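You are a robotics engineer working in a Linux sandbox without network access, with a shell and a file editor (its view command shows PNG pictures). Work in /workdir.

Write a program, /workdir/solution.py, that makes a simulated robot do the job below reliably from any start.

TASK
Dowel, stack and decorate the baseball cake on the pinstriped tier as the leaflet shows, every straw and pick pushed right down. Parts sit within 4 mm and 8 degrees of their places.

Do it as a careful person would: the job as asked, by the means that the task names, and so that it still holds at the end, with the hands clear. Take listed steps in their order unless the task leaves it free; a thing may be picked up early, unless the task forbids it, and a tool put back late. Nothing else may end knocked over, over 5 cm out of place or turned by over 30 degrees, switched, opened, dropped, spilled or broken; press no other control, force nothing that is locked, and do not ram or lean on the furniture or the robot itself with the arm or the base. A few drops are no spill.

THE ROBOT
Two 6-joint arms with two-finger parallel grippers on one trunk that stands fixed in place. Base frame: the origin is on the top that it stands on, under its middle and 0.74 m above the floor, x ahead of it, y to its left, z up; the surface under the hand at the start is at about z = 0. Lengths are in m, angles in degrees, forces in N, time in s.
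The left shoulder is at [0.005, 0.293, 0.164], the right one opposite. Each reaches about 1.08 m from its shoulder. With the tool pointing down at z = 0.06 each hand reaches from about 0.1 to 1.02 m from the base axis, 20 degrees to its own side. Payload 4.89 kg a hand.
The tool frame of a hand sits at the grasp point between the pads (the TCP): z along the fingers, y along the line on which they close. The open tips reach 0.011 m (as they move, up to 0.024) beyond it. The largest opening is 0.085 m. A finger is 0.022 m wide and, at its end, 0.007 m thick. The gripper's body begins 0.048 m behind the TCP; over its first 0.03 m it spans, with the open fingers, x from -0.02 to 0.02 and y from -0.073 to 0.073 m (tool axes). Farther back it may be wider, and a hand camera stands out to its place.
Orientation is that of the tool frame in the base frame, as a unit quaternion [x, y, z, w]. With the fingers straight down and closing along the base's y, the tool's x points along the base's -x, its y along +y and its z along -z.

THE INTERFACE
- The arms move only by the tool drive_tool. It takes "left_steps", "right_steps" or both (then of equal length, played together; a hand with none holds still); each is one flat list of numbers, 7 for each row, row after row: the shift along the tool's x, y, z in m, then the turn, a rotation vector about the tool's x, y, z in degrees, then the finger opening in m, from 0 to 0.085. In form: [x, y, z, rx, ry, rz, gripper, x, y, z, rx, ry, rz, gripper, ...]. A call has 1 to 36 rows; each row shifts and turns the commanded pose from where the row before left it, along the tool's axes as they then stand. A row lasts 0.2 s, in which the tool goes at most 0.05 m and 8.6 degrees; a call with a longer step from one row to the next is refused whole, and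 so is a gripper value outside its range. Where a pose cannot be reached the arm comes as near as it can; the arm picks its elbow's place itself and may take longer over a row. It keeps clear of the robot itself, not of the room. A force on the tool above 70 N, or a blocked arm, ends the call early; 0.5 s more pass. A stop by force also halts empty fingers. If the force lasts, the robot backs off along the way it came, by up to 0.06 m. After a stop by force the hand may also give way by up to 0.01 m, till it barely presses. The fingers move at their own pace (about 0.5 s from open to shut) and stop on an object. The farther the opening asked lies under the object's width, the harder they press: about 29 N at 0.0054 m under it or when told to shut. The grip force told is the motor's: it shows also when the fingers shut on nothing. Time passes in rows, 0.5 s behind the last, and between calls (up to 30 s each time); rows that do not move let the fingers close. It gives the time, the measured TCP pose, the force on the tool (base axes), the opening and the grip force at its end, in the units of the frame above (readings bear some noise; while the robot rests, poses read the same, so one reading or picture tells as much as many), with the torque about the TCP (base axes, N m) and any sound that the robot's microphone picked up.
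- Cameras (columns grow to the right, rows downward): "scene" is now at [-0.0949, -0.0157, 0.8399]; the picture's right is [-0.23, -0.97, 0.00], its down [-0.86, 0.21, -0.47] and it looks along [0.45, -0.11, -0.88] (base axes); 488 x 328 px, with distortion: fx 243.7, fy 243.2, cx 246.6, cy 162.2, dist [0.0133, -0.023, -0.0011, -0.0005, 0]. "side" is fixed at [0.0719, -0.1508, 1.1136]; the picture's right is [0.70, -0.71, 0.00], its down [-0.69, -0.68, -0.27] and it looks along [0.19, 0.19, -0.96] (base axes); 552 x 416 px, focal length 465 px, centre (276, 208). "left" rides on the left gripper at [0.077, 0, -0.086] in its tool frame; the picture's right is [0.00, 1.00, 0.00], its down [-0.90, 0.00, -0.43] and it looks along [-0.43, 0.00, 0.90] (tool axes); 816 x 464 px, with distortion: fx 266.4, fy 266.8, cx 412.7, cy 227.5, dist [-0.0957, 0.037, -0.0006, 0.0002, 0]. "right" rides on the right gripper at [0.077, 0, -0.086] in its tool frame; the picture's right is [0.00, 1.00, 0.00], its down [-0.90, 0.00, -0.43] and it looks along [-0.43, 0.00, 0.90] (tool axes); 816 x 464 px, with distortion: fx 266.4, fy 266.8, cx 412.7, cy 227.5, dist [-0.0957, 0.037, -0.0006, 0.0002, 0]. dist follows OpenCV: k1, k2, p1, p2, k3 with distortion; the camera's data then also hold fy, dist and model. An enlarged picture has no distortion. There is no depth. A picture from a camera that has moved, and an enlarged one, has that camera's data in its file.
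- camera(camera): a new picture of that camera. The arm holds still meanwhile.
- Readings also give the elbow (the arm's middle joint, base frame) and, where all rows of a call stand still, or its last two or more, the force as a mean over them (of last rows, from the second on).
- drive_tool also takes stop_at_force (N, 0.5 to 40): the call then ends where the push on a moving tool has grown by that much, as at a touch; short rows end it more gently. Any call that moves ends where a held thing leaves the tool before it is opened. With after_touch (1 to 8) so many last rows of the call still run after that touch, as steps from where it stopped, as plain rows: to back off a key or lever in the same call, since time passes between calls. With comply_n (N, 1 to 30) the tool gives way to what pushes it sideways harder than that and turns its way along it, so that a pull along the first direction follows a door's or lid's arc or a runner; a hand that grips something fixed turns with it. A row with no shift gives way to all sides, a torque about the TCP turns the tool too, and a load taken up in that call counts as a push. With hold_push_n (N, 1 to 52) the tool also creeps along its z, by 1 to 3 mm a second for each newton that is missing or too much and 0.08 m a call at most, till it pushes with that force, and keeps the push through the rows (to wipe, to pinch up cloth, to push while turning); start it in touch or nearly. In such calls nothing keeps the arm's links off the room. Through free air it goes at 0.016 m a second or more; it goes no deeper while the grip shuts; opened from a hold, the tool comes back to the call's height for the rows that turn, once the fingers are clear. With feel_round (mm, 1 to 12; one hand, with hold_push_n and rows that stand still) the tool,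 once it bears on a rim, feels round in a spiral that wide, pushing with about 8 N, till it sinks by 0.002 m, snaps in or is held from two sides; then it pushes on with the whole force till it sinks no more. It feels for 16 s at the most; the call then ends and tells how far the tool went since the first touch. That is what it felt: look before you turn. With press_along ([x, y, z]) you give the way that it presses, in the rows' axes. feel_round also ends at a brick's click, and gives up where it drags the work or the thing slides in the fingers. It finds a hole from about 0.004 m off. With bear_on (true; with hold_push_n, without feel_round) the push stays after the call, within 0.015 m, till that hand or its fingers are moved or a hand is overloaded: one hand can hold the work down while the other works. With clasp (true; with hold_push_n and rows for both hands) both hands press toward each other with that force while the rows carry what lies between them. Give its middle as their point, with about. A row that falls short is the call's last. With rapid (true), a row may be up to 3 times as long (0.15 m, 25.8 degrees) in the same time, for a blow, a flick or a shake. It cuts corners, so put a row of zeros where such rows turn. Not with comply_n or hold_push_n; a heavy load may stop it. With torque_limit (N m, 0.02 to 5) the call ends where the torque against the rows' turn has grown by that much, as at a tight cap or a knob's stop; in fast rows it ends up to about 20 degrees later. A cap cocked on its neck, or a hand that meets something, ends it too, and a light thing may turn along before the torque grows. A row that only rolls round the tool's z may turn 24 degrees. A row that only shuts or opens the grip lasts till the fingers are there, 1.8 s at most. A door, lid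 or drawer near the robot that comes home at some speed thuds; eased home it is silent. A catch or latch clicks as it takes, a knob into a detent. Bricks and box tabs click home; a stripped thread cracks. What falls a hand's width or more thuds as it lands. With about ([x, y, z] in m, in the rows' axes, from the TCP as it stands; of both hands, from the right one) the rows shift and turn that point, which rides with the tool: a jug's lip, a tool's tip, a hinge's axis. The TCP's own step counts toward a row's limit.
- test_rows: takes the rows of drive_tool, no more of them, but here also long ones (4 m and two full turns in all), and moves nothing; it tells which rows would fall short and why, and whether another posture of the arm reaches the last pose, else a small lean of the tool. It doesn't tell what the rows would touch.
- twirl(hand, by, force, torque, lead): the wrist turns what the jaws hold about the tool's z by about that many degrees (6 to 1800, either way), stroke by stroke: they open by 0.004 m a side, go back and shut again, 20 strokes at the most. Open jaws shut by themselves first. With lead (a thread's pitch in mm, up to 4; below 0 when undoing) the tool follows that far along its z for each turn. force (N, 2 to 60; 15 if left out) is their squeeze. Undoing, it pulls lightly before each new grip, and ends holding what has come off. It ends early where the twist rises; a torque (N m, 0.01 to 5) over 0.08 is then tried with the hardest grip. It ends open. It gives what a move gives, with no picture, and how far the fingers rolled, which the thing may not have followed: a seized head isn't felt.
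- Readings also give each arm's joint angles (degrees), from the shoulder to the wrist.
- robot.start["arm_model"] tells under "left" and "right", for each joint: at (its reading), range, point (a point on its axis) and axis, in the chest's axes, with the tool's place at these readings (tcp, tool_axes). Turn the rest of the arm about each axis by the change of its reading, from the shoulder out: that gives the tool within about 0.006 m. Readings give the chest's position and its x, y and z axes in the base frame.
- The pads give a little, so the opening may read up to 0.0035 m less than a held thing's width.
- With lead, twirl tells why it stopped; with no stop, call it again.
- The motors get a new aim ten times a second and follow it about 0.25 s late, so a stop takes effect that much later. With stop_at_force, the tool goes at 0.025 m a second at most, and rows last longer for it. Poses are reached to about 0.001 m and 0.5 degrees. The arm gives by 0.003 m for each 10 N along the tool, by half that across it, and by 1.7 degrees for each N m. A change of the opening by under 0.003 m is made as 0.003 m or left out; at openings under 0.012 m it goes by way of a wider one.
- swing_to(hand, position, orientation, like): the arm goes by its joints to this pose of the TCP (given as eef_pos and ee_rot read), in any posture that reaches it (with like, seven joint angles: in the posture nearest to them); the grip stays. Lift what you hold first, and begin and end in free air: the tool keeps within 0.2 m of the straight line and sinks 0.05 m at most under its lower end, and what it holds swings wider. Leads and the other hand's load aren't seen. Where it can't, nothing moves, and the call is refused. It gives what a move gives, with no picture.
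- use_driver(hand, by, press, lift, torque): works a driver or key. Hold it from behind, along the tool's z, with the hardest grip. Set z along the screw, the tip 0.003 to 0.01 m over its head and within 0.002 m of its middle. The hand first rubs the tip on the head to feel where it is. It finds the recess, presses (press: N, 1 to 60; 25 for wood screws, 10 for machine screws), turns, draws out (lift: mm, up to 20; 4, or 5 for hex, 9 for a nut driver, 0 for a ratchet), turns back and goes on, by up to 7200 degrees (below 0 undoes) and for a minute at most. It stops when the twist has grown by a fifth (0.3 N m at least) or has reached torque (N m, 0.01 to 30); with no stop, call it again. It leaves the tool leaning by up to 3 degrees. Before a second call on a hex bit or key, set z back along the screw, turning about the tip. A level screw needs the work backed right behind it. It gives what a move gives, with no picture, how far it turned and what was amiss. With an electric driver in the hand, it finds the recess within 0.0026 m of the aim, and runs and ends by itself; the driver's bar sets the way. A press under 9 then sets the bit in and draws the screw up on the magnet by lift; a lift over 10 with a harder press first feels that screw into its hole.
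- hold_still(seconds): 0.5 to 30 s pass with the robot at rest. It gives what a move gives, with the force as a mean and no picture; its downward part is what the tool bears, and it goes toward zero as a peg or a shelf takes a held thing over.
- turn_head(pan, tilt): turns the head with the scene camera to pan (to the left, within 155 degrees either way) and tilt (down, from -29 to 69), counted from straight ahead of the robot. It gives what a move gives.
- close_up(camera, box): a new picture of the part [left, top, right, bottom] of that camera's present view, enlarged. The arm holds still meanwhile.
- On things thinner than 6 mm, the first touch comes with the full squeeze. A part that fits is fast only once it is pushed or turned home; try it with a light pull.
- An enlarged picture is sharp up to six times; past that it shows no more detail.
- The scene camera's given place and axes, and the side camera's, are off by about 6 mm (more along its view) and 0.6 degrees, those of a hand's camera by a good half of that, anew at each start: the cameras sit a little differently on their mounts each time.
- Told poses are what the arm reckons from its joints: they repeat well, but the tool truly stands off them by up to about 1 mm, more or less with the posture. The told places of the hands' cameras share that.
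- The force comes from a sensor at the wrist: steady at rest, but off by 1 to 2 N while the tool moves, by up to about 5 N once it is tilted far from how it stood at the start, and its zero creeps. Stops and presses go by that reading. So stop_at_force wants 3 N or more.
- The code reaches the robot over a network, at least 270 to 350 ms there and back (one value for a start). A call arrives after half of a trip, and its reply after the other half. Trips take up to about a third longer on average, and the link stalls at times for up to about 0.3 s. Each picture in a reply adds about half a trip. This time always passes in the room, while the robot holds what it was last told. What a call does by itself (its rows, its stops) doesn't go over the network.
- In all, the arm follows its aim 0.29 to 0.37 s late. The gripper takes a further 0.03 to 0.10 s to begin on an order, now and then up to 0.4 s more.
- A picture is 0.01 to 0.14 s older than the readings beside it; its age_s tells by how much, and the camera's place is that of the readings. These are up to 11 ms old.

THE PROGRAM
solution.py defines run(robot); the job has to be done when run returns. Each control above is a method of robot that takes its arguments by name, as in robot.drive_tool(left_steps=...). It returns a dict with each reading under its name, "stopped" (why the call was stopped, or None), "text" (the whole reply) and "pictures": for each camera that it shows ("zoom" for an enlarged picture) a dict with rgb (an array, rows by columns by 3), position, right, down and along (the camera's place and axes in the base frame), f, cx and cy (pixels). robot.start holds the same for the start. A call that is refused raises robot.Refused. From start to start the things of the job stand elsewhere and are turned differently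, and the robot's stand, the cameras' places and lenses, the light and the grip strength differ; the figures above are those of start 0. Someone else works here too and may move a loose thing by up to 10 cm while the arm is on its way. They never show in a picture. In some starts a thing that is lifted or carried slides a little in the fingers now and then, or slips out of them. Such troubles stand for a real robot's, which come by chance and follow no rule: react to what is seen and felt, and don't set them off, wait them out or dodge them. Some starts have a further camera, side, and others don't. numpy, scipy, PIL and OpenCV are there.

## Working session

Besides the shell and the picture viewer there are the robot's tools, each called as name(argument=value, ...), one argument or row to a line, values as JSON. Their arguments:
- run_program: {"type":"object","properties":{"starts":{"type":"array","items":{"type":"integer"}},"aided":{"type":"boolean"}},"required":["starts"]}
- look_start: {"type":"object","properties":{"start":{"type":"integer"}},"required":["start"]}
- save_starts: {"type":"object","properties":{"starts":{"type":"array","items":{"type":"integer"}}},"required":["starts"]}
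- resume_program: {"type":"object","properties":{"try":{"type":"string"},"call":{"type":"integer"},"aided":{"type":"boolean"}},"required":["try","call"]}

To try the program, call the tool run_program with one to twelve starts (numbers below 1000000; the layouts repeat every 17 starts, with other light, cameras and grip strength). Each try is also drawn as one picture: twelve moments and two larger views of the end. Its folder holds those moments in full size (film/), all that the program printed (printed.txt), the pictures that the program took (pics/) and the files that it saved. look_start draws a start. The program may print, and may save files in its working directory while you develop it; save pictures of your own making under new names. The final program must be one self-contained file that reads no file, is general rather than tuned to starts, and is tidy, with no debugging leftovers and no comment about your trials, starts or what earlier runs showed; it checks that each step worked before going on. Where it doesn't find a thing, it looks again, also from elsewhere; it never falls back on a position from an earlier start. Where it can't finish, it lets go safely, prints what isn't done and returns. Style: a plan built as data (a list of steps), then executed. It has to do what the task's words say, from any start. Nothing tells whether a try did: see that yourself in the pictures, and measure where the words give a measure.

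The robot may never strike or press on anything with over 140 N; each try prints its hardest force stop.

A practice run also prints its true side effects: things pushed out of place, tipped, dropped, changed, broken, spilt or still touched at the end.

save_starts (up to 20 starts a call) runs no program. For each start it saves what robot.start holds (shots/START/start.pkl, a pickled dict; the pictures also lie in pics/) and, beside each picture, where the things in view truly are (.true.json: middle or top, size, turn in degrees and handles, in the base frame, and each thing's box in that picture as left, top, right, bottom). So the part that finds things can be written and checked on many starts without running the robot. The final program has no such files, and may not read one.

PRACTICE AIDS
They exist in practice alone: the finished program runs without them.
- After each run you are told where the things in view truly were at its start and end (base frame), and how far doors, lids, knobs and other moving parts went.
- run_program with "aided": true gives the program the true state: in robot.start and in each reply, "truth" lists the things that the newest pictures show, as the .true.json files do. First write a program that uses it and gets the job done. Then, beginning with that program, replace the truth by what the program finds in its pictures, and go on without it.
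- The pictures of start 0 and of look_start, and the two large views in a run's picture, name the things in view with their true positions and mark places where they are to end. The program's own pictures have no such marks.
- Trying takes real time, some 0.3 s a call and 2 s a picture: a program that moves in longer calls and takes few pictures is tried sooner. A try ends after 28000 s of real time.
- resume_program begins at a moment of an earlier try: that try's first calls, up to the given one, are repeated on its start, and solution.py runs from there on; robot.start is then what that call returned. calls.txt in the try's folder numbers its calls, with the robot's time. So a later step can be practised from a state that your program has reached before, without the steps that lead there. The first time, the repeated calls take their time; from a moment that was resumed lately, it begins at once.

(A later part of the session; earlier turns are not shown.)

View /workdir/v/a.png

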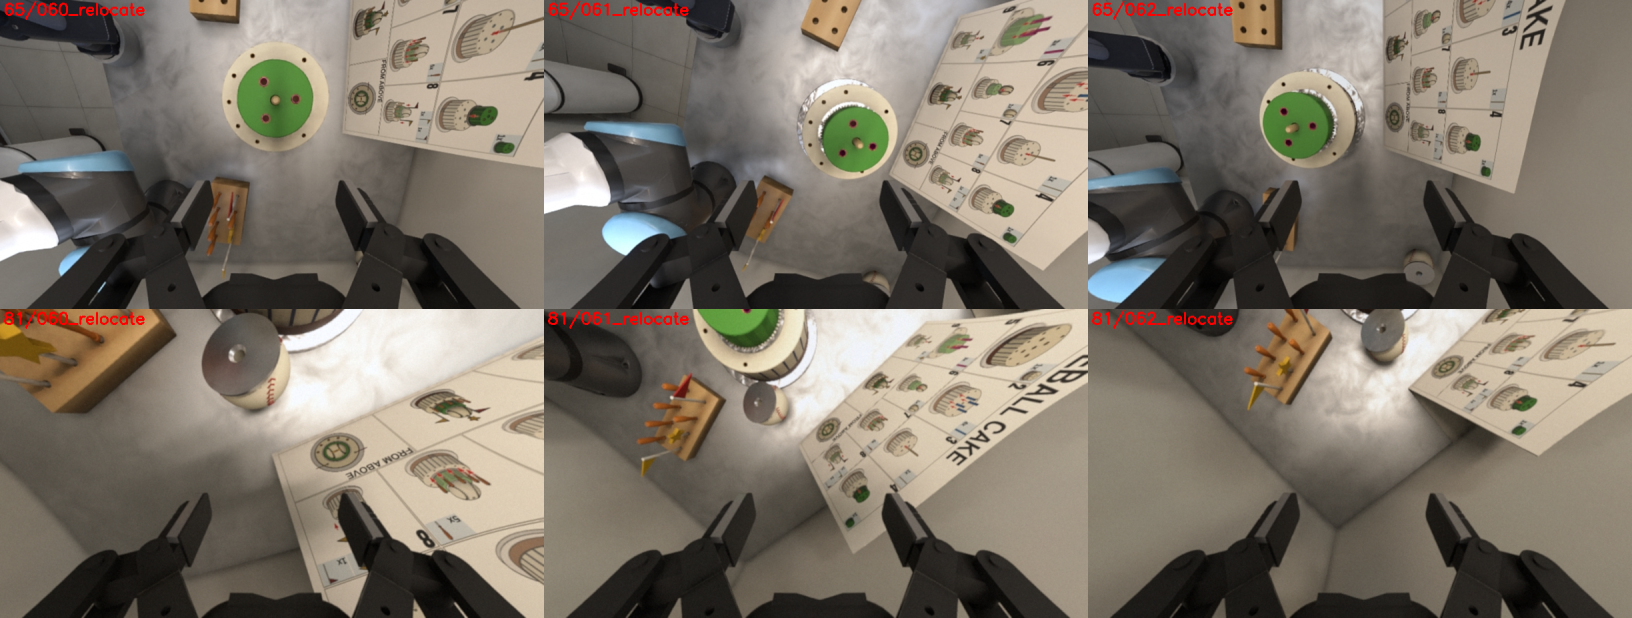

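```bash
cd /workdir; wc -l src/*.py; cat src/p2_kit.py src/p9_ball.py src/p9z_plan.py
```

```text
    26 src/dev.py
   319 src/p1_arm.py
   105 src/p2_kit.py
   376 src/p3_motion.py
   137 src/p4_view.py
   438 src/p5_find.py
   226 src/p6_survey.py
   283 src/p7_sticks.py
   325 src/p8_grass.py
   149 src/p9_ball.py
    77 src/p9m_room.py
   108 src/p9z_plan.py
    16 src/truths.py
  2585 total


# ---------------------------------------------------------------- the kit

BASE_TOP, GRASS_TOP, BALL_TOP, RACK_TOP = 0.107, 0.062, 0.078, 0.04
TOPS = {'base': BASE_TOP, 'grass': GRASS_TOP, 'ball': BALL_TOP, 'rack': RACK_TOP}
BALL_RADIUS, BALL_MIDDLE, GRASS_RADIUS = 0.046, 0.032, 0.058
RACK_SIZE = (0.189, 0.094)
ROD_HOLE, WIDE_HOLE, NARROW_HOLE, CHAMFER = 0.0068, 0.0063, 0.0033, 0.001


def ring(radius, angles):
    return [radius * toward(angle) for angle in angles]


# Holes in a tier's own frame, whose x points to the front of the cake.
STRAW_HOLES = ring(0.0431, (135, -135, 45, -45))
CANDLE_HOLES = ring(0.086, (0, 32, -32, 64, -64))
PENNANT_HOLES = ring(0.086, (-128, 128))
GRASS_HOLES = ring(0.031, (180, 60, -60))
SLOTS = [np.array([along, across, 0.0]) for across in (0.023, -0.023)
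         for along in (-0.069, -0.023, 0.023, 0.069)]


@dataclass
class Stick:
    """A kind of upright part; heights count from its lower end."""
    length: float
    width: float        # between the pads
    pinches: tuple      # how far under its width the fingers are told to close, in turn, till they hold it
    stem: float         # radius of the lower end
    racked: float       # height of the lower end in the rack
    sink: float         # how deep it goes into its hole
    grip: float         # height of the TCP on it
    coloured: list      # points that show its colour
    flat: int = 0       # 0: round; else the angle after which it looks the same again
    lean: float = 0.0   # how far its own weight tips its top over, in the play of a hole


def upright(low, high):
    return [(0, 0, z) for z in np.linspace(low, high, 6)]


# The first touch on a thing can come with the full squeeze, so on soft ones it has to be a light one.
FIRM, GENTLE = (0.005,), (0, 0.0004, 0.0004, 0.0008, 0.0008, 0.0012, 0.0012, 0.0016, 0.0022, 0.003)
FLAG_CLOTH = [(x, 0, 0.122 + z * (0.055 - x)) for x in (0.01, 0.02, 0.03, 0.04) for z in (0.0, 0.15)]
PENNANT = Stick(0.135, 0.006, GENTLE, 0.003, 0.004, 0.022, 0.133, FLAG_CLOTH, 360, lean=0.005)
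STICKS = {
    'long straw': Stick(0.0945, 0.012, FIRM, 0.006, 0.02, 0.095, 0.0985, upright(0.05, 0.092)),
    'short straw': Stick(0.058, 0.012, FIRM, 0.006, 0.02, 0.058, 0.062, upright(0.036, 0.056)),
    'rod': Stick(0.187, 0.012, FIRM, 0.006, 0.005, 0.095, 0.18, upright(0.11, 0.183)),
    'candle': Stick(0.086, 0.013, FIRM, 0.003, 0.02, 0.022, 0.082, upright(0.05, 0.08)),
    'red pennant': PENNANT,
    'yellow pennant': PENNANT,
    'star': Stick(0.082, 0.008, GENTLE, 0.003, 0.02, 0.022, 0.076,
                  [(x, 0, 0.062) for x in (-0.012, -0.006, 0, 0.006, 0.012)], 180),
}
RACKS = (['long straw'] * 4 + ['short straw'] * 3 + ['rod'],
         ['candle'] * 5 + ['red pennant', 'yellow pennant', 'star'])

# Rounded upright cylinders (x, y, radius, foot, top, rounding) that cover each thing.
FLAG = [(0.012, 0, 0.008, 0.11, 0.137, 0), (0.028, 0, 0.008, 0.118, 0.137, 0),
        (0.046, 0, 0.009, 0.125, 0.137, 0)]
SHAPES = {
    'base': [(0, 0, 0.101, 0, BASE_TOP, 0), (0, 0, 0.123, 0, 0.01, 0)],
    'grass': [(0, 0, GRASS_RADIUS, 0, GRASS_TOP, 0), (0, 0, 0.067, 0, 0.008, 0)],
    'ball': [(0, 0, 0.047, -0.015, 0.079, 0.047)],
    'rack': [(slot[0], slot[1], 0.032, 0, RACK_TOP, 0) for slot in SLOTS],
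    **{kind: [(0, 0, stick.width / 2, 0, stick.length, 0)] for kind, stick in STICKS.items()},
}
SHAPES['red pennant'] += FLAG
SHAPES['yellow pennant'] += FLAG
SHAPES['star'] += [(side * 0.013, 0, 0.008, 0.043, 0.072, 0) for side in (1, -1)]


@dataclass(eq=False)
class Thing:
    kind: str
    foot: np.ndarray
    yaw: float = 0.0
    on: 'Thing' = None          # the rack or tier that carries it

    @property
    def placed(self):
        return self.on is not None and self.on.kind != 'rack'

    def point(self, local, z=0.0):
        return self.foot + turn('z', self.yaw) @ np.asarray(local, float) + z * UP

    @property
    def top(self):
        return self.point((0, 0, TOPS[self.kind] if self.kind in TOPS else STICKS[self.kind].length))

    def posts(self):
        return [post(self.point((x, y, 0)), radius, self.foot[2] + top, self.foot[2] + foot, rounding)
                for x, y, radius, foot, top, rounding in SHAPES[self.kind]]

    def as_load(self, position, axes):
        """Balls that cover the thing, in the frame of a tool that holds it at this pose."""
        balls = []
        for x, y, radius, foot, top, _ in self.posts():
            half = min(radius, (top - foot) / 2)
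            for z in np.linspace(foot + half, top - half, int((top - foot) / max(radius, 0.012)) + 1):
                balls.append((*(axes.T @ (np.array([x, y, z]) - position)), radius))
        return np.array(balls)


# ---------------------------------------------------------------- the ball

BALL_OPENING, BALL_PINCH, BALL_SQUEEZE = 0.085, 0.0765, 9.0
BALL_GRIP, BALL_LOOK = 0.024, 0.07      # from the ball's middle back to the TCP


def ball_job(rig):
    ball, grass, rod = rig.the('ball'), rig.the('grass'), rig.the('rod')
    pick = Visit(ball.foot + BALL_MIDDLE * UP, CARRY_HEIGHT, BALL_OPENING, [ball.top], [ball], back=BALL_GRIP)
    place = Visit(at_height(rod.foot, grass.top[2] + BALL_MIDDLE), CARRY_HEIGHT - grass.top[2], BALL_OPENING,
                  [], [ball], back=BALL_GRIP)
    return Job(pick, place, turns=[rig.the('base').yaw - ball.yaw], tilts=(0, 6, -6, 11, -11), tilt_axis='x')


def rehearse_ball(rig):
    ball, grass = rig.the('ball'), rig.the('grass')
    cost = 0.0 if ball.placed else least_cost(rig, ball_job(rig))
    ball.foot, ball.yaw, ball.on = grass.top, rig.the('base').yaw, grass
    return cost


def behind(top, axes, distance):
    """The TCP's place at this distance from the middle of a ball with this top."""
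    return top + (BALL_MIDDLE - BALL_TOP) * UP - distance * axes[:, 2]


def sight_rod(stance):
    """Where the rod's top is, as seen from the pose from which the hand will also see the ball's top."""
    hand, axes, rod = stance.hand, stance.place_axes, stance.hand.rig.the('rod')
    hand.travel(stance.placing[-1])
    try:
        hand.go(behind(rod.top, axes, BALL_LOOK), axes, step=0.005, stop_at_force=5)
        view = close_up(hand, [rod.top, rod.top - 0.03 * UP], 0.025)
    finally:
        hand.rise(0.04)
    seen, score = fit_stick(view, rod)
    keepv(view, 'rod_top')  # dev
    note('rod', round(score, 2), ((seen.foot - rod.foot) * 1000).round(1))  # dev
    if score < 0.2:
        raise Trouble('the rod is not where it was')
    return seen.top


def sight_ball(hand, ball):
    view = close_up(hand, ball.top, 0.03)
    keepv(view, 'pre_ball')  # dev
    seen = fit_tier(view, ball, 0.006)
    if seen is None:
        raise Trouble('the ball is not where it was')
    note('ball', ((seen.foot - ball.foot) * 1000).round(1))  # dev
    ball.foot = seen.foot


def pinch_ball(hand, axes, ball):
    """Centres the ball between the fingers, works them well down its sides and shuts them gently."""
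    hand.feel(behind(ball.top, axes, BALL_GRIP - 0.006), axes)
    hand.go(hand.position - 0.001 * axes[:, 2])
    hand.grip(BALL_PINCH + 0.0025)
    hand.grip(BALL_OPENING)
    across = at_height(axes[:, 1], 0)
    ball.foot = ball.foot + across * ((hand.position - ball.foot - BALL_MIDDLE * UP) @ axes[:, 1]) / (across @ across)
    hand.feel(behind(ball.top, axes, BALL_GRIP - 0.01), axes, force=9)
    hand.grip(BALL_PINCH)
    note('pinch', (axes.T @ (hand.position - ball.foot - BALL_MIDDLE * UP) * 1000).round(1), hand.width, hand.squeeze)  # dev
    if hand.squeeze < BALL_SQUEEZE:
        hand.grip(BALL_PINCH - 0.003)
        note('pinch', hand.width, hand.squeeze)  # dev
    if not hand.gripping:
        raise Trouble('the fingers have missed the ball')


def take_ball(stance):
    """Takes the ball, which is wider than the fingers open, above its widest part and lifts it straight up."""
    hand, axes, ball = stance.hand, stance.pick_axes, stance.hand.rig.the('ball')
    hand.travel(stance.picking[1])
    try:
        sight_ball(hand, ball)
        hand.go(behind(ball.top, axes, BALL_LOOK), axes, step=0.005, stop_at_force=4)
        sight_ball(hand, ball)
        hand.go(behind(ball.top, axes, BALL_GRIP + 0.012), axes, step=0.003, stop_at_force=4)
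        pinch_ball(hand, axes, ball)
        hand.take(ball)
        hand.rise(0.03, step=0.004)
        hand.rise(CARRY_HEIGHT - 0.03, step=0.012)
    except Trouble:
        if not (hand.held and hand.gripping):
            hand.release(BALL_OPENING)
            hand.go(at_height(hand.position, max(hand.position[2], 0.16)))
        raise


def thread_ball(hand, axes, rod_top, seat):
    """Lowers the held ball over the rod till it sits at the height `seat`."""
    for offset in ROD_DITHER:
        level = rod_top + offset - axes @ hand.hold
        touched = (hand.feel(level + 0.008 * UP, axes, step=0.003)
                   or hand.feel(level - 0.008 * UP, axes, step=0.0008))
        note('thread', touched, ((hand.position - level) * 1000).round(1), hand.squeeze)  # dev
        if not touched:
            hand.feel(level + (seat - rod_top[2] - 0.004) * UP, axes, force=4)
            note('seat', hand.held_foot, hand.squeeze, hand.force)  # dev
            if hand.held_foot[2] < seat + 0.012:
                return
        hand.go(level + 0.014 * UP, step=0.004)
    raise Trouble('the ball does not find the rod')


def leave_ball(hand):
    hand.release(BALL_OPENING)
    hand.go(hand.position - 0.07 * hand.axes[:, 2], step=0.012)


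def return_ball(stance):
    """Sets the held ball down where it stood."""
    hand, spot = stance.hand, stance.job.pick.tcp(stance.pick_axes)
    if apart(hand.position, spot) > 0.015:
        hand.go(at_height(hand.position, spot[2] + CARRY_HEIGHT), step=0.008)
        hand.travel(stance.picking[-1], pace=0.4)
    hand.go(at_height(hand.position, spot[2] + 0.015), step=0.012)
    hand.feel(at_height(hand.position, spot[2] - 0.005))
    leave_ball(hand)


def stack_ball(rig):
    ball, grass, base = rig.the('ball'), rig.the('grass'), rig.the('base')
    if not ball.placed:
        examine(rig.hands, ball)
        stance = choose_stance(rig, ball_job(rig))
        hand = stance.hand
        hand.opening = BALL_OPENING
        rod_top = sight_rod(stance)
        try:
            take_ball(stance)
            hand.travel(stance.placing[-1], pace=0.4)
            thread_ball(hand, stance.place_axes, rod_top, grass.top[2])
        except Trouble:
            if hand.held and hand.gripping:
                return_ball(stance)
            elif hand.held:
                rig.note_fall(ball, hand.held_foot, grass)
            raise
        ball.foot, ball.yaw, ball.on = at_height(hand.held_foot, grass.top[2]), base.yaw, grass
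        leave_ball(hand)
    examine(rig.hands, ball)
    note('stacked', (ball.foot - base.foot)[:2] * 1000, wrap(ball.yaw - base.yaw), brief(tr(rig, 'baseball', 'pinstr')))  # dev
    if apart(ball.foot, base.foot) > 0.006 or abs(wrap(ball.yaw - base.yaw)) > 7:
        raise Trouble('the ball does not sit right')


# ---------------------------------------------------------------- the plan

@dataclass
class Step:
    name: str
    perform: callable
    rehearse: callable = None
    arguments: tuple = ()
    concerns: tuple = ()        # what is looked at anew before another attempt
    attempts: int = 4
    vital: bool = True          # whether the later steps build on it
    berth: float = 0.0          # more room for the shoulders while places are only roughly known


def stick_steps(kind, tier, holes, turn=0.0):
    return [Step(f'{kind} {number}' if len(holes) > 1 else kind, set_stick, rehearse_stick,
                 (Seat(kind, tier, hole, turn),), (kind, 'base', tier), vital=kind in RACKS[0])
            for number, hole in enumerate(holes, 1)]


PLAN = [
    Step('finding the parts', find_things, attempts=2, berth=0.003),
    Step('checking the cameras', check_cameras, berth=0.003),
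    Step('measuring the parts', measure_things, berth=0.002),
    *stick_steps('long straw', 'base', STRAW_HOLES),
    *stick_steps('rod', 'base', [np.zeros(3)]),
    Step('grass tier', stack_grass, rehearse_grass, concerns=('base', 'grass'), attempts=8),
    *stick_steps('short straw', 'grass', GRASS_HOLES),
    Step('ball', stack_ball, rehearse_ball, concerns=('base', 'ball'), attempts=8),
    *stick_steps('candle', 'base', CANDLE_HOLES),
    *stick_steps('red pennant', 'base', PENNANT_HOLES[:1], -90),
    *stick_steps('yellow pennant', 'base', PENNANT_HOLES[1:], 90),
    *stick_steps('star', 'ball', [np.zeros(3)], 90),
]


def let_go(rig):
    """Sets down whatever a hand still holds, on what lies under it."""
    for hand in rig.hands:
        if hand.held and hand.gripping:
            hand.feel(at_height(hand.position, 0.03), step=0.002)
        if hand.held:
            hand.release(min(hand.width + 0.02, 0.085))
            hand.rise(0.05)


def review(rig, kinds):
    """Looks anew at these tiers, and at the racks of these sticks."""
    for kind in dict.fromkeys(kinds):
        things = rig.all(kind) if kind in TOPS else [stick.on for stick in rig.all(kind, placed=False)]
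        for thing in things[:1]:
            try:
                examine(rig.hands, thing)
            except Trouble as trouble:
                print(trouble)


def clear_hands(rig):
    """Lets go, and takes any hand that is near the cake up and away."""
    let_go(rig)
    for hand, base in itertools.product(rig.hands, rig.all('base')):
        hand.keep_clear(base.foot + np.outer((0.05, 0.15, 0.25), UP), np.full(3, 0.14))


def achieve(rig, steps):
    """Tries the first of the steps till it has worked; tells whether it has."""
    step = steps[0]
    rig.give_berth(step.berth)
    for attempt in range(step.attempts):
        note('==', step.name)  # dev
        try:
            let_go(rig)
            if attempt:
                review(rig, step.concerns)
            if step.rehearse:
                make_room(rig, steps)
            step.perform(rig, *step.arguments)
            save_world(rig, 'w_' + step.name.replace(' ', '_'))  # dev
            return True
        except Trouble as trouble:
            print(f'{step.name}: {trouble}')
            note('TROUBLE', trouble)  # dev
            if isinstance(trouble, OutOfReach):
                rig.give_berth(step.berth - 0.003)
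    return False


def run(robot):
    rig = Rig(robot)
    DEV['rig'] = rig  # dev
    left_to_do = list(PLAN)
    left_to_do = DEV.get('resume', lambda rig, steps: steps)(rig, left_to_do)  # dev
    left_out = []
    while left_to_do:
        if achieve(rig, left_to_do):
            left_to_do.pop(0)
        elif left_to_do[0].vital:
            break
        else:
            left_out.append(left_to_do.pop(0))
    try:
        clear_hands(rig)
    except Trouble as trouble:
        print(f'clearing the hands: {trouble}')
    undone = [step.name for step in left_out + left_to_do]
    print('not done: ' + ', '.join(undone) if undone else 'done')
```

```bash
cd /workdir; cat src/p3_motion.py
```

```text
# ---------------------------------------------------------------- moving

def eased(effort):
    """Where the rows end along a path, given the rows that it needs up to each of its points."""
    count = int(np.ceil(effort[-1])) + 2
    rise = np.arange(1, count + 1)
    speed = np.minimum(np.minimum(rise, rise[::-1]), 3)
    return np.interp(np.cumsum(speed) / speed.sum() * effort[-1], effort,
                     np.linspace(0, 1, len(effort)))


def rotation_between(a, b):
    """The turn from axes a to axes b, as a rotation vector in a's axes (degrees)."""
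    return Rotation.from_matrix(np.swapaxes(a, -1, -2) @ b).as_rotvec(degrees=True)


class Hand:
    """One arm with its gripper and camera."""

    def __init__(self, rig, name):
        self.rig, self.name, self.arm = rig, name, Arm(name)
        self.opening = float(np.clip(self.width, 0, 0.085))
        self.held = self.load = self.hold = None
        self.mount = np.zeros(6)
        self.grey = None

    def _read(self, key):
        return np.array(self.rig.state[f'{self.name}_{key}'], float)

    position = property(lambda self: self._read('eef_pos'))
    axes = property(lambda self: Rotation.from_quat(self._read('ee_rot')).as_matrix())
    joints = property(lambda self: np.delete(self._read('joint angles'), 2))
    force = property(lambda self: self._read('wrist_force'))
    width = property(lambda self: float(self._read('grip_width')))
    squeeze = property(lambda self: float(self._read('grasp_force')))
    gripping = property(lambda self: self.squeeze > 1.3 and self.width > 0.0025)
    partner = property(lambda self: next(h for h in self.rig.hands if h is not self))
    held_foot = property(lambda self: self.position + self.axes @ self.hold)

    def take(self, thing):
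        """Notes that the thing now rides with this hand."""
        self.held, self.load = thing, thing.as_load(self.position, self.axes)
        self.note_foot(thing.foot)

    def note_foot(self, foot):
        self.hold = self.axes.T @ (foot - self.position)

    def release(self, opening):
        self.held = self.load = None
        self.grip(opening)

    def obstacle(self, joints=None):
        """The arm as balls, for the other arm to avoid."""
        centres, radii, _ = self.arm.body(self.joints if joints is None else joints,
                                          self.opening, self.load)
        return centres.reshape(-1, 3), np.tile(radii, len(centres))

    def space(self, ignore=(), partner=True):
        posts = [p for thing in self.rig.things if thing not in (*ignore, self.held) for p in thing.posts()]
        return Space(self.arm, self.rig.room, posts + [self.partner.arm.column()],
                     self.partner.obstacle() if partner else None)

    def between(self, position, axes, shares):
        """Rows (position, axes, opening) at these shares of the straight way to a pose."""
        origin, first = self.position, self.axes
        twist = rotation_between(first, axes)
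        return [(origin + share * (position - origin),
                 first @ Rotation.from_rotvec(share * twist, degrees=True).as_matrix(), self.opening)
                for share in shares]

    def along(self, path, pace=1.0):
        """Rows that follow a list of postures."""
        rows = []
        for a, b in zip(path, path[1:]):
            dense = np.linspace(a, b, 120)
            positions, axes = self.arm.poses(dense)
            steps = np.maximum.reduce([
                np.linalg.norm(np.diff(positions, axis=0), axis=1) / 0.045,
                np.linalg.norm(rotation_between(axes[:-1], axes[1:]), axis=1) / 8,
                np.full(119, abs(b - a).max() / 119 / 9 + 1e-9)])
            shares = eased(np.r_[0, np.cumsum(steps)] / pace)
            rows += [(*pose, self.opening) for pose in zip(*self.arm.poses(a + np.outer(shares, b - a)))]
        return rows

    def follow(self, rows, settle=2, **options):
        """Drives through the rows; gives why it stopped early, or None."""
        return self.rig.drive({self: rows + rows[-1:] * settle}, **options)

    def line(self, position, axes=None, step=0.03, **options):
        axes = self.axes if axes is None else axes
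        effort = max(np.linalg.norm(position - self.position) / step,
                     np.linalg.norm(rotation_between(self.axes, axes)) / 6, 1e-6)
        return self.follow(self.between(position, axes, eased(np.array([0, effort]))), **options)

    def check(self, stopped):
        """Raises if the held thing is gone, or if more than its sliding has stopped the move."""
        if self.held and not self.gripping:
            raise Trouble(f'the {self.held.kind} has slipped out')
        if stopped and 'left the tool' not in stopped:
            raise Trouble(stopped)

    def go(self, position, axes=None, step=0.03, **options):
        """Goes along a straight line through free air."""
        for _ in range(4):
            stopped = self.line(position, axes, step, **options)
            self.check(stopped)
            if not stopped:
                return

    def rise(self, height, step=0.03):
        self.go(self.position + height * UP, step=step)

    def feel(self, position, axes=None, step=0.001, force=3):
        """Goes toward a place till it is there or touches something; tells whether it touched."""
        for _ in range(4):
            stopped = self.line(position, axes, step, stop_at_force=force)
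            if not stopped or 'left the tool' not in stopped:
                break
            self.check(stopped)
        return bool(stopped)

    def way_to(self, joints, ignore=(), partner=True):
        return self.space(ignore, partner).route(self.joints, joints, self.opening, self.load)

    def travel(self, joints, ignore=(), pace=1.0, shoo=True):
        """Goes to a posture by a free way; with `shoo` the other arm makes way if it has to."""
        for _ in range(4):
            path, slack = self.way_to(joints, ignore)
            if shoo and slack < -0.003:
                alone, better = self.way_to(joints, ignore, partner=False)
                if better > slack + 0.002:
                    self.partner.make_way(densely(alone)[::-3])
                    path, slack = self.way_to(joints, ignore)
            if path is None:
                raise OutOfReach(f'no free way for the {self.name} arm')
            self.check(self.follow(self.along(path, pace)))
            if np.linalg.norm(self.arm.poses(joints)[0][0] - self.position) < 0.004:
                return
        raise Trouble(f'the {self.name} arm falls short of its goal')

    def grip(self, opening):
        self.opening = float(opening)
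        return self.follow([(self.position, self.axes, self.opening)], settle=1)

    def rest_postures(self):
        grid = itertools.product(range(-60, 101, 16), (-50, -35, -20, -5, 10), (30, 55, 80, 105, 125))
        joints = np.array([(q1, q2, q3, q2 + q3, 90, np.clip(self.joints[5], -90, 90))
                           for q1, q2, q3 in grid], float)
        positions = self.arm.poses(joints)[0]
        reach = np.linalg.norm((positions * self.arm.mirror - Arm.SHOULDER)[:, :2], axis=1)
        ahead = Arm.UPPER * np.sin(np.radians(joints[:, 1])) + Arm.FORE * np.sin(np.radians(joints[:, 3]))
        return joints[(positions[:, 2] > 0.38) & (reach > 0.2) & (ahead > 0.04)]

    def make_way(self, postures):
        """Moves clear of these postures of the other arm, if it is in their way."""
        self.keep_clear(*self.partner.obstacle(postures))

    def keep_clear(self, *needed):
        """Goes to a rest posture away from these balls (centres, radii), if the arm is near them."""
        def room_left(joints):
            centres, radii, _ = self.arm.body(joints, self.opening)
            return np.array([gap_between(c, radii, *needed).min() for c in centres])

        now = room_left(self.joints)[0]
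        if now > 0.06:
            return
        space, rests = self.space(), self.rest_postures()
        floor = np.minimum(space.gaps(self.joints, self.opening)[0], 0.015) - 0.001
        rests = rests[(space.gaps(rests, self.opening) >= floor).all(1)]
        rests = rests[space.shoulder_gap(self.joints[0], rests[:, 0]) >= min(floor[HOUSING], 0.005)]
        room = room_left(rests)
        merit = np.minimum(room, 0.06) * 10 + np.minimum(room, 0.15) - abs(rests - self.joints).max(1) * 5e-4
        for index in [i for i in np.argsort(-merit) if room[i] > now + 0.005][:8]:
            path, _ = self.way_to(rests[index])
            if path is not None:
                self.check(self.follow(self.along(path)))
                return


class Rig:
    """The robot, its newest readings, and what it knows of the bench."""

    def __init__(self, robot):
        self.robot, self.state = robot, dict(robot.start)
        self.room, self.things = Room(), []
        self.wide_views, self.mistaken, self.barred_ways = [], [], []
        self.tightness = 0
        self.lenses = robot.start['pictures']
        self.left, self.right = self.hands = Hand(self, 'left'), Hand(self, 'right')

    def call(self, control, **arguments):
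        try:
            reply = getattr(self.robot, control)(**arguments)
        except self.robot.Refused as refusal:
            raise Trouble(f'{control} refused: {refusal}') from refusal
        self.state.update(reply)
        return reply

    def drive(self, moves, **options):
        """Plays rows of poses for one hand or both; gives why it stopped early, or None."""
        count, steps = max(map(len, moves.values())), {}
        for hand, rows in moves.items():
            position, axes, steps[hand] = hand.position, hand.axes, []
            for goal, goal_axes, opening in rows + rows[-1:] * (count - len(rows)):
                steps[hand].append([*(axes.T @ (goal - position)),
                                    *rotation_between(axes, goal_axes), opening])
                position, axes = goal, goal_axes
        for first in range(0, count, 36):
            chunk = {f'{hand.name}_steps': np.round(rows[first:first + 36], 6).ravel().tolist()
                     for hand, rows in steps.items()}
            stopped = self.call('drive_tool', **chunk, **options)['stopped']
            if stopped:
                return stopped
        return None

    def give_berth(self, berth):
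        for hand in self.hands:
            hand.arm.berth = berth

    def all(self, kind, placed=None):
        return [t for t in self.things if t.kind == kind and placed in (None, t.placed)]

    def riders(self, thing):
        """Everything that the thing carries."""
        return [r for t in self.things if t.on is thing for r in (t, *self.riders(t))]

    def shift(self, thing, seen):
        """Notes that the thing, with all that it carries, stands as seen."""
        old, twist = thing.foot, seen.yaw - thing.yaw
        for moved in (thing, *self.riders(thing)):
            moved.foot = seen.foot + turn('z', twist) @ (moved.foot - old)
            moved.yaw += twist

    def note_fall(self, tier, place, seat):
        """Notes where to look for a tier that fell at this place: on its seat if over the rod, else on the bench."""
        threaded = apart(place, seat.foot) < 0.012
        tier.foot, tier.on = (seat.top, seat) if threaded else (at_height(place, 0.0), None)

    def the(self, kind):
        found = self.all(kind)
        if not found:
            raise Trouble(f'the {kind} has not been found')
        return found[0]


# ---------------------------------------------------------------- choosing how to stand

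ROUND_YAWS = np.arange(0.0, 360.0, 10.0)
TILTS = (0, -8, 8, -16, 16, -24, 24, -32, 32)


@dataclass
class Visit:
    """An upright stroke of the tool, with what the camera has to see from its top."""
    spot: np.ndarray            # TCP at the lower end
    rise: float
    opening: float
    sights: list                # points that must be in view from the top
    ignore: list = field(default_factory=list)
    onto: Thing = None          # the finger tips may come right down to this thing
    aside: float = 0.0          # the TCP stands this far from the spot toward the camera's side
    back: float = 0.0           # and this far back along the fingers
    unseen: list = ()           # further things that do not count as hiding the sights

    def tcp(self, axes):
        return self.spot + self.aside * unit(axes[..., 0] * [1, 1, 0]) - self.back * axes[..., 2]

    def postures(self, arm, axes):
        """Joint angles by orientation and level."""
        levels = self.tcp(axes)[:, None] + np.outer(np.linspace(0, self.rise, 3), UP)
        return arm.solve(levels.reshape(-1, 3), np.repeat(axes, 3, axis=0)).reshape(len(axes), 3, 6)

    def costs(self, hand, axes, partner=True):
        """For each orientation: 0 with room to spare, rising as it gets tight; inf if blocked."""
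        joints = self.postures(hand.arm, axes)
        space = hand.space(self.ignore, partner)
        shoulder = space.shoulder_gap(hand.joints[0], joints[:, 0, 0])
        if self.onto:
            space = hand.space([*self.ignore, self.onto], partner)
            space.posts += [(x, y, r, foot, top - 0.016, 0) for x, y, r, foot, top, _ in self.onto.posts()]
        gap = space.gaps(joints.reshape(-1, 6), self.opening).reshape(len(axes), 3, -1).min(1)
        gap[:, HOUSING] = np.minimum(gap[:, HOUSING], shoulder)
        cost = ((np.maximum(0.015 - gap, 0) / 0.005) ** 2).sum(1)
        cost += np.maximum(30 - joints[:, :, 2].min(1), 0) / 10
        cost += np.maximum(abs(joints[:, :, 5]).max(1) - 155, 0) / 10
        cost[(gap < LEAST_GAP + 0.0005).any(1)] = np.inf
        space = hand.space([*self.ignore, *self.unseen], partner)
        for index in np.flatnonzero(np.isfinite(cost)):
            camera = self.tcp(axes[index]) + self.rise * UP + axes[index] @ CAMERA
            if not in_sight(space, joints[index, -1], camera, self.sights):
                cost[index] += 8
        return np.where(np.isfinite(cost), cost, np.inf)


def in_sight(space, joints, camera, targets):
    """Whether neither a thing nor an arm stands between the camera and the targets."""
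    if not len(targets):
        return True
    rays = np.concatenate([np.linspace(camera, target, 24)[2:-2] for target in targets])
    centres, radii, groups = space.arm.body(joints, 0.0)
    arms = [(centres[0, groups <= UPPER_ARM], radii[groups <= UPPER_ARM])]
    arms += [space.other] if space.other is not None else []
    return (gap_to_posts(rays, space.posts).min() > 0.004
            and all(gap_between(rays, 0.0, *balls).min() > 0.005 for balls in arms))


@dataclass
class Job:
    """Taking a thing and setting it down, with the ways to hold the tool that suit it."""
    pick: Visit
    place: Visit
    yaws: tuple = tuple(ROUND_YAWS)     # of the tool when it takes the thing
    turns: list = None                  # from there to setting it down; None for any
    tilts: tuple = TILTS
    tilt_axis: str = 'y'
    yaw_costs: tuple = 0.0

    def axes(self, yaws, tilt):
        return np.array([fingers_down(yaw) for yaw in yaws]) @ turn(self.tilt_axis, tilt)


@dataclass
class Stance:
    """How one hand does a job."""
    job: Job
    hand: Hand
    cost: float
    pick_axes: np.ndarray
    place_axes: np.ndarray

    picking = property(lambda self: self.job.pick.postures(self.hand.arm, self.pick_axes[None])[0])
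    placing = property(lambda self: self.job.place.postures(self.hand.arm, self.place_axes[None])[0])


def best_stance(hand, job, partner):
    """The hand's cheapest stance for the job, or None."""
    best = None
    for tilt in job.tilts:
        if best and best.cost <= abs(tilt) / 12:
            break
        pick_axes = job.axes(job.yaws, tilt)
        pick_cost = job.pick.costs(hand, pick_axes, partner) + job.yaw_costs
        if not np.isfinite(pick_cost).any():
            continue
        place_axes = job.axes(ROUND_YAWS if job.turns is None else np.add.outer(job.turns, job.yaws).ravel(), tilt)
        cost = pick_cost[:, None] + job.place.costs(hand, place_axes, partner) + abs(tilt) / 12
        if job.turns is not None:
            cost[np.tile(np.eye(len(job.yaws)) == 0, len(job.turns))] = np.inf
        rolls = [np.nan_to_num(visit.postures(hand.arm, axes)[:, 0, 5])
                 for visit, axes in ((job.pick, pick_axes), (job.place, place_axes))]
        cost += (abs(rolls[0] - hand.joints[5])[:, None] + abs(rolls[0][:, None] - rolls[1])) / 400
        i, j = np.unravel_index(np.argmin(cost), cost.shape)
        if np.isfinite(cost[i, j]) and (best is None or cost[i, j] < best.cost):
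            best = Stance(job, hand, cost[i, j], pick_axes[i], place_axes[j])
    return best


def least_cost(rig, job):
    stances = filter(None, (best_stance(hand, job, partner=False) for hand in rig.hands))
    return min((stance.cost for stance in stances), default=np.inf)


def choose_stance(rig, job):
    """Chooses the hand and its stance, and has the other arm make way for it."""
    stances = filter(None, (best_stance(hand, job, partner=False) for hand in rig.hands))
    for stance in sorted(stances, key=lambda s: s.cost + 3 * s.hand.arm.distance(job.pick.spot)):
        hand, picking, placing = stance.hand, stance.picking, stance.placing
        hand.partner.make_way(np.concatenate([picking, placing, np.linspace(picking[-1], placing[-1], 8),
                                              np.linspace(hand.joints, picking[-1], 6)]))
        stance = best_stance(hand, job, partner=True)
        if stance and hand.way_to(stance.picking[-1], partner=False)[0] is not None:
            note('stance', hand.name, round(stance.cost, 1), round(np.degrees(np.arccos(min(1, -stance.pick_axes[2, 2])))))  # dev
            return stance
    raise OutOfReach('no arm can get there')
```

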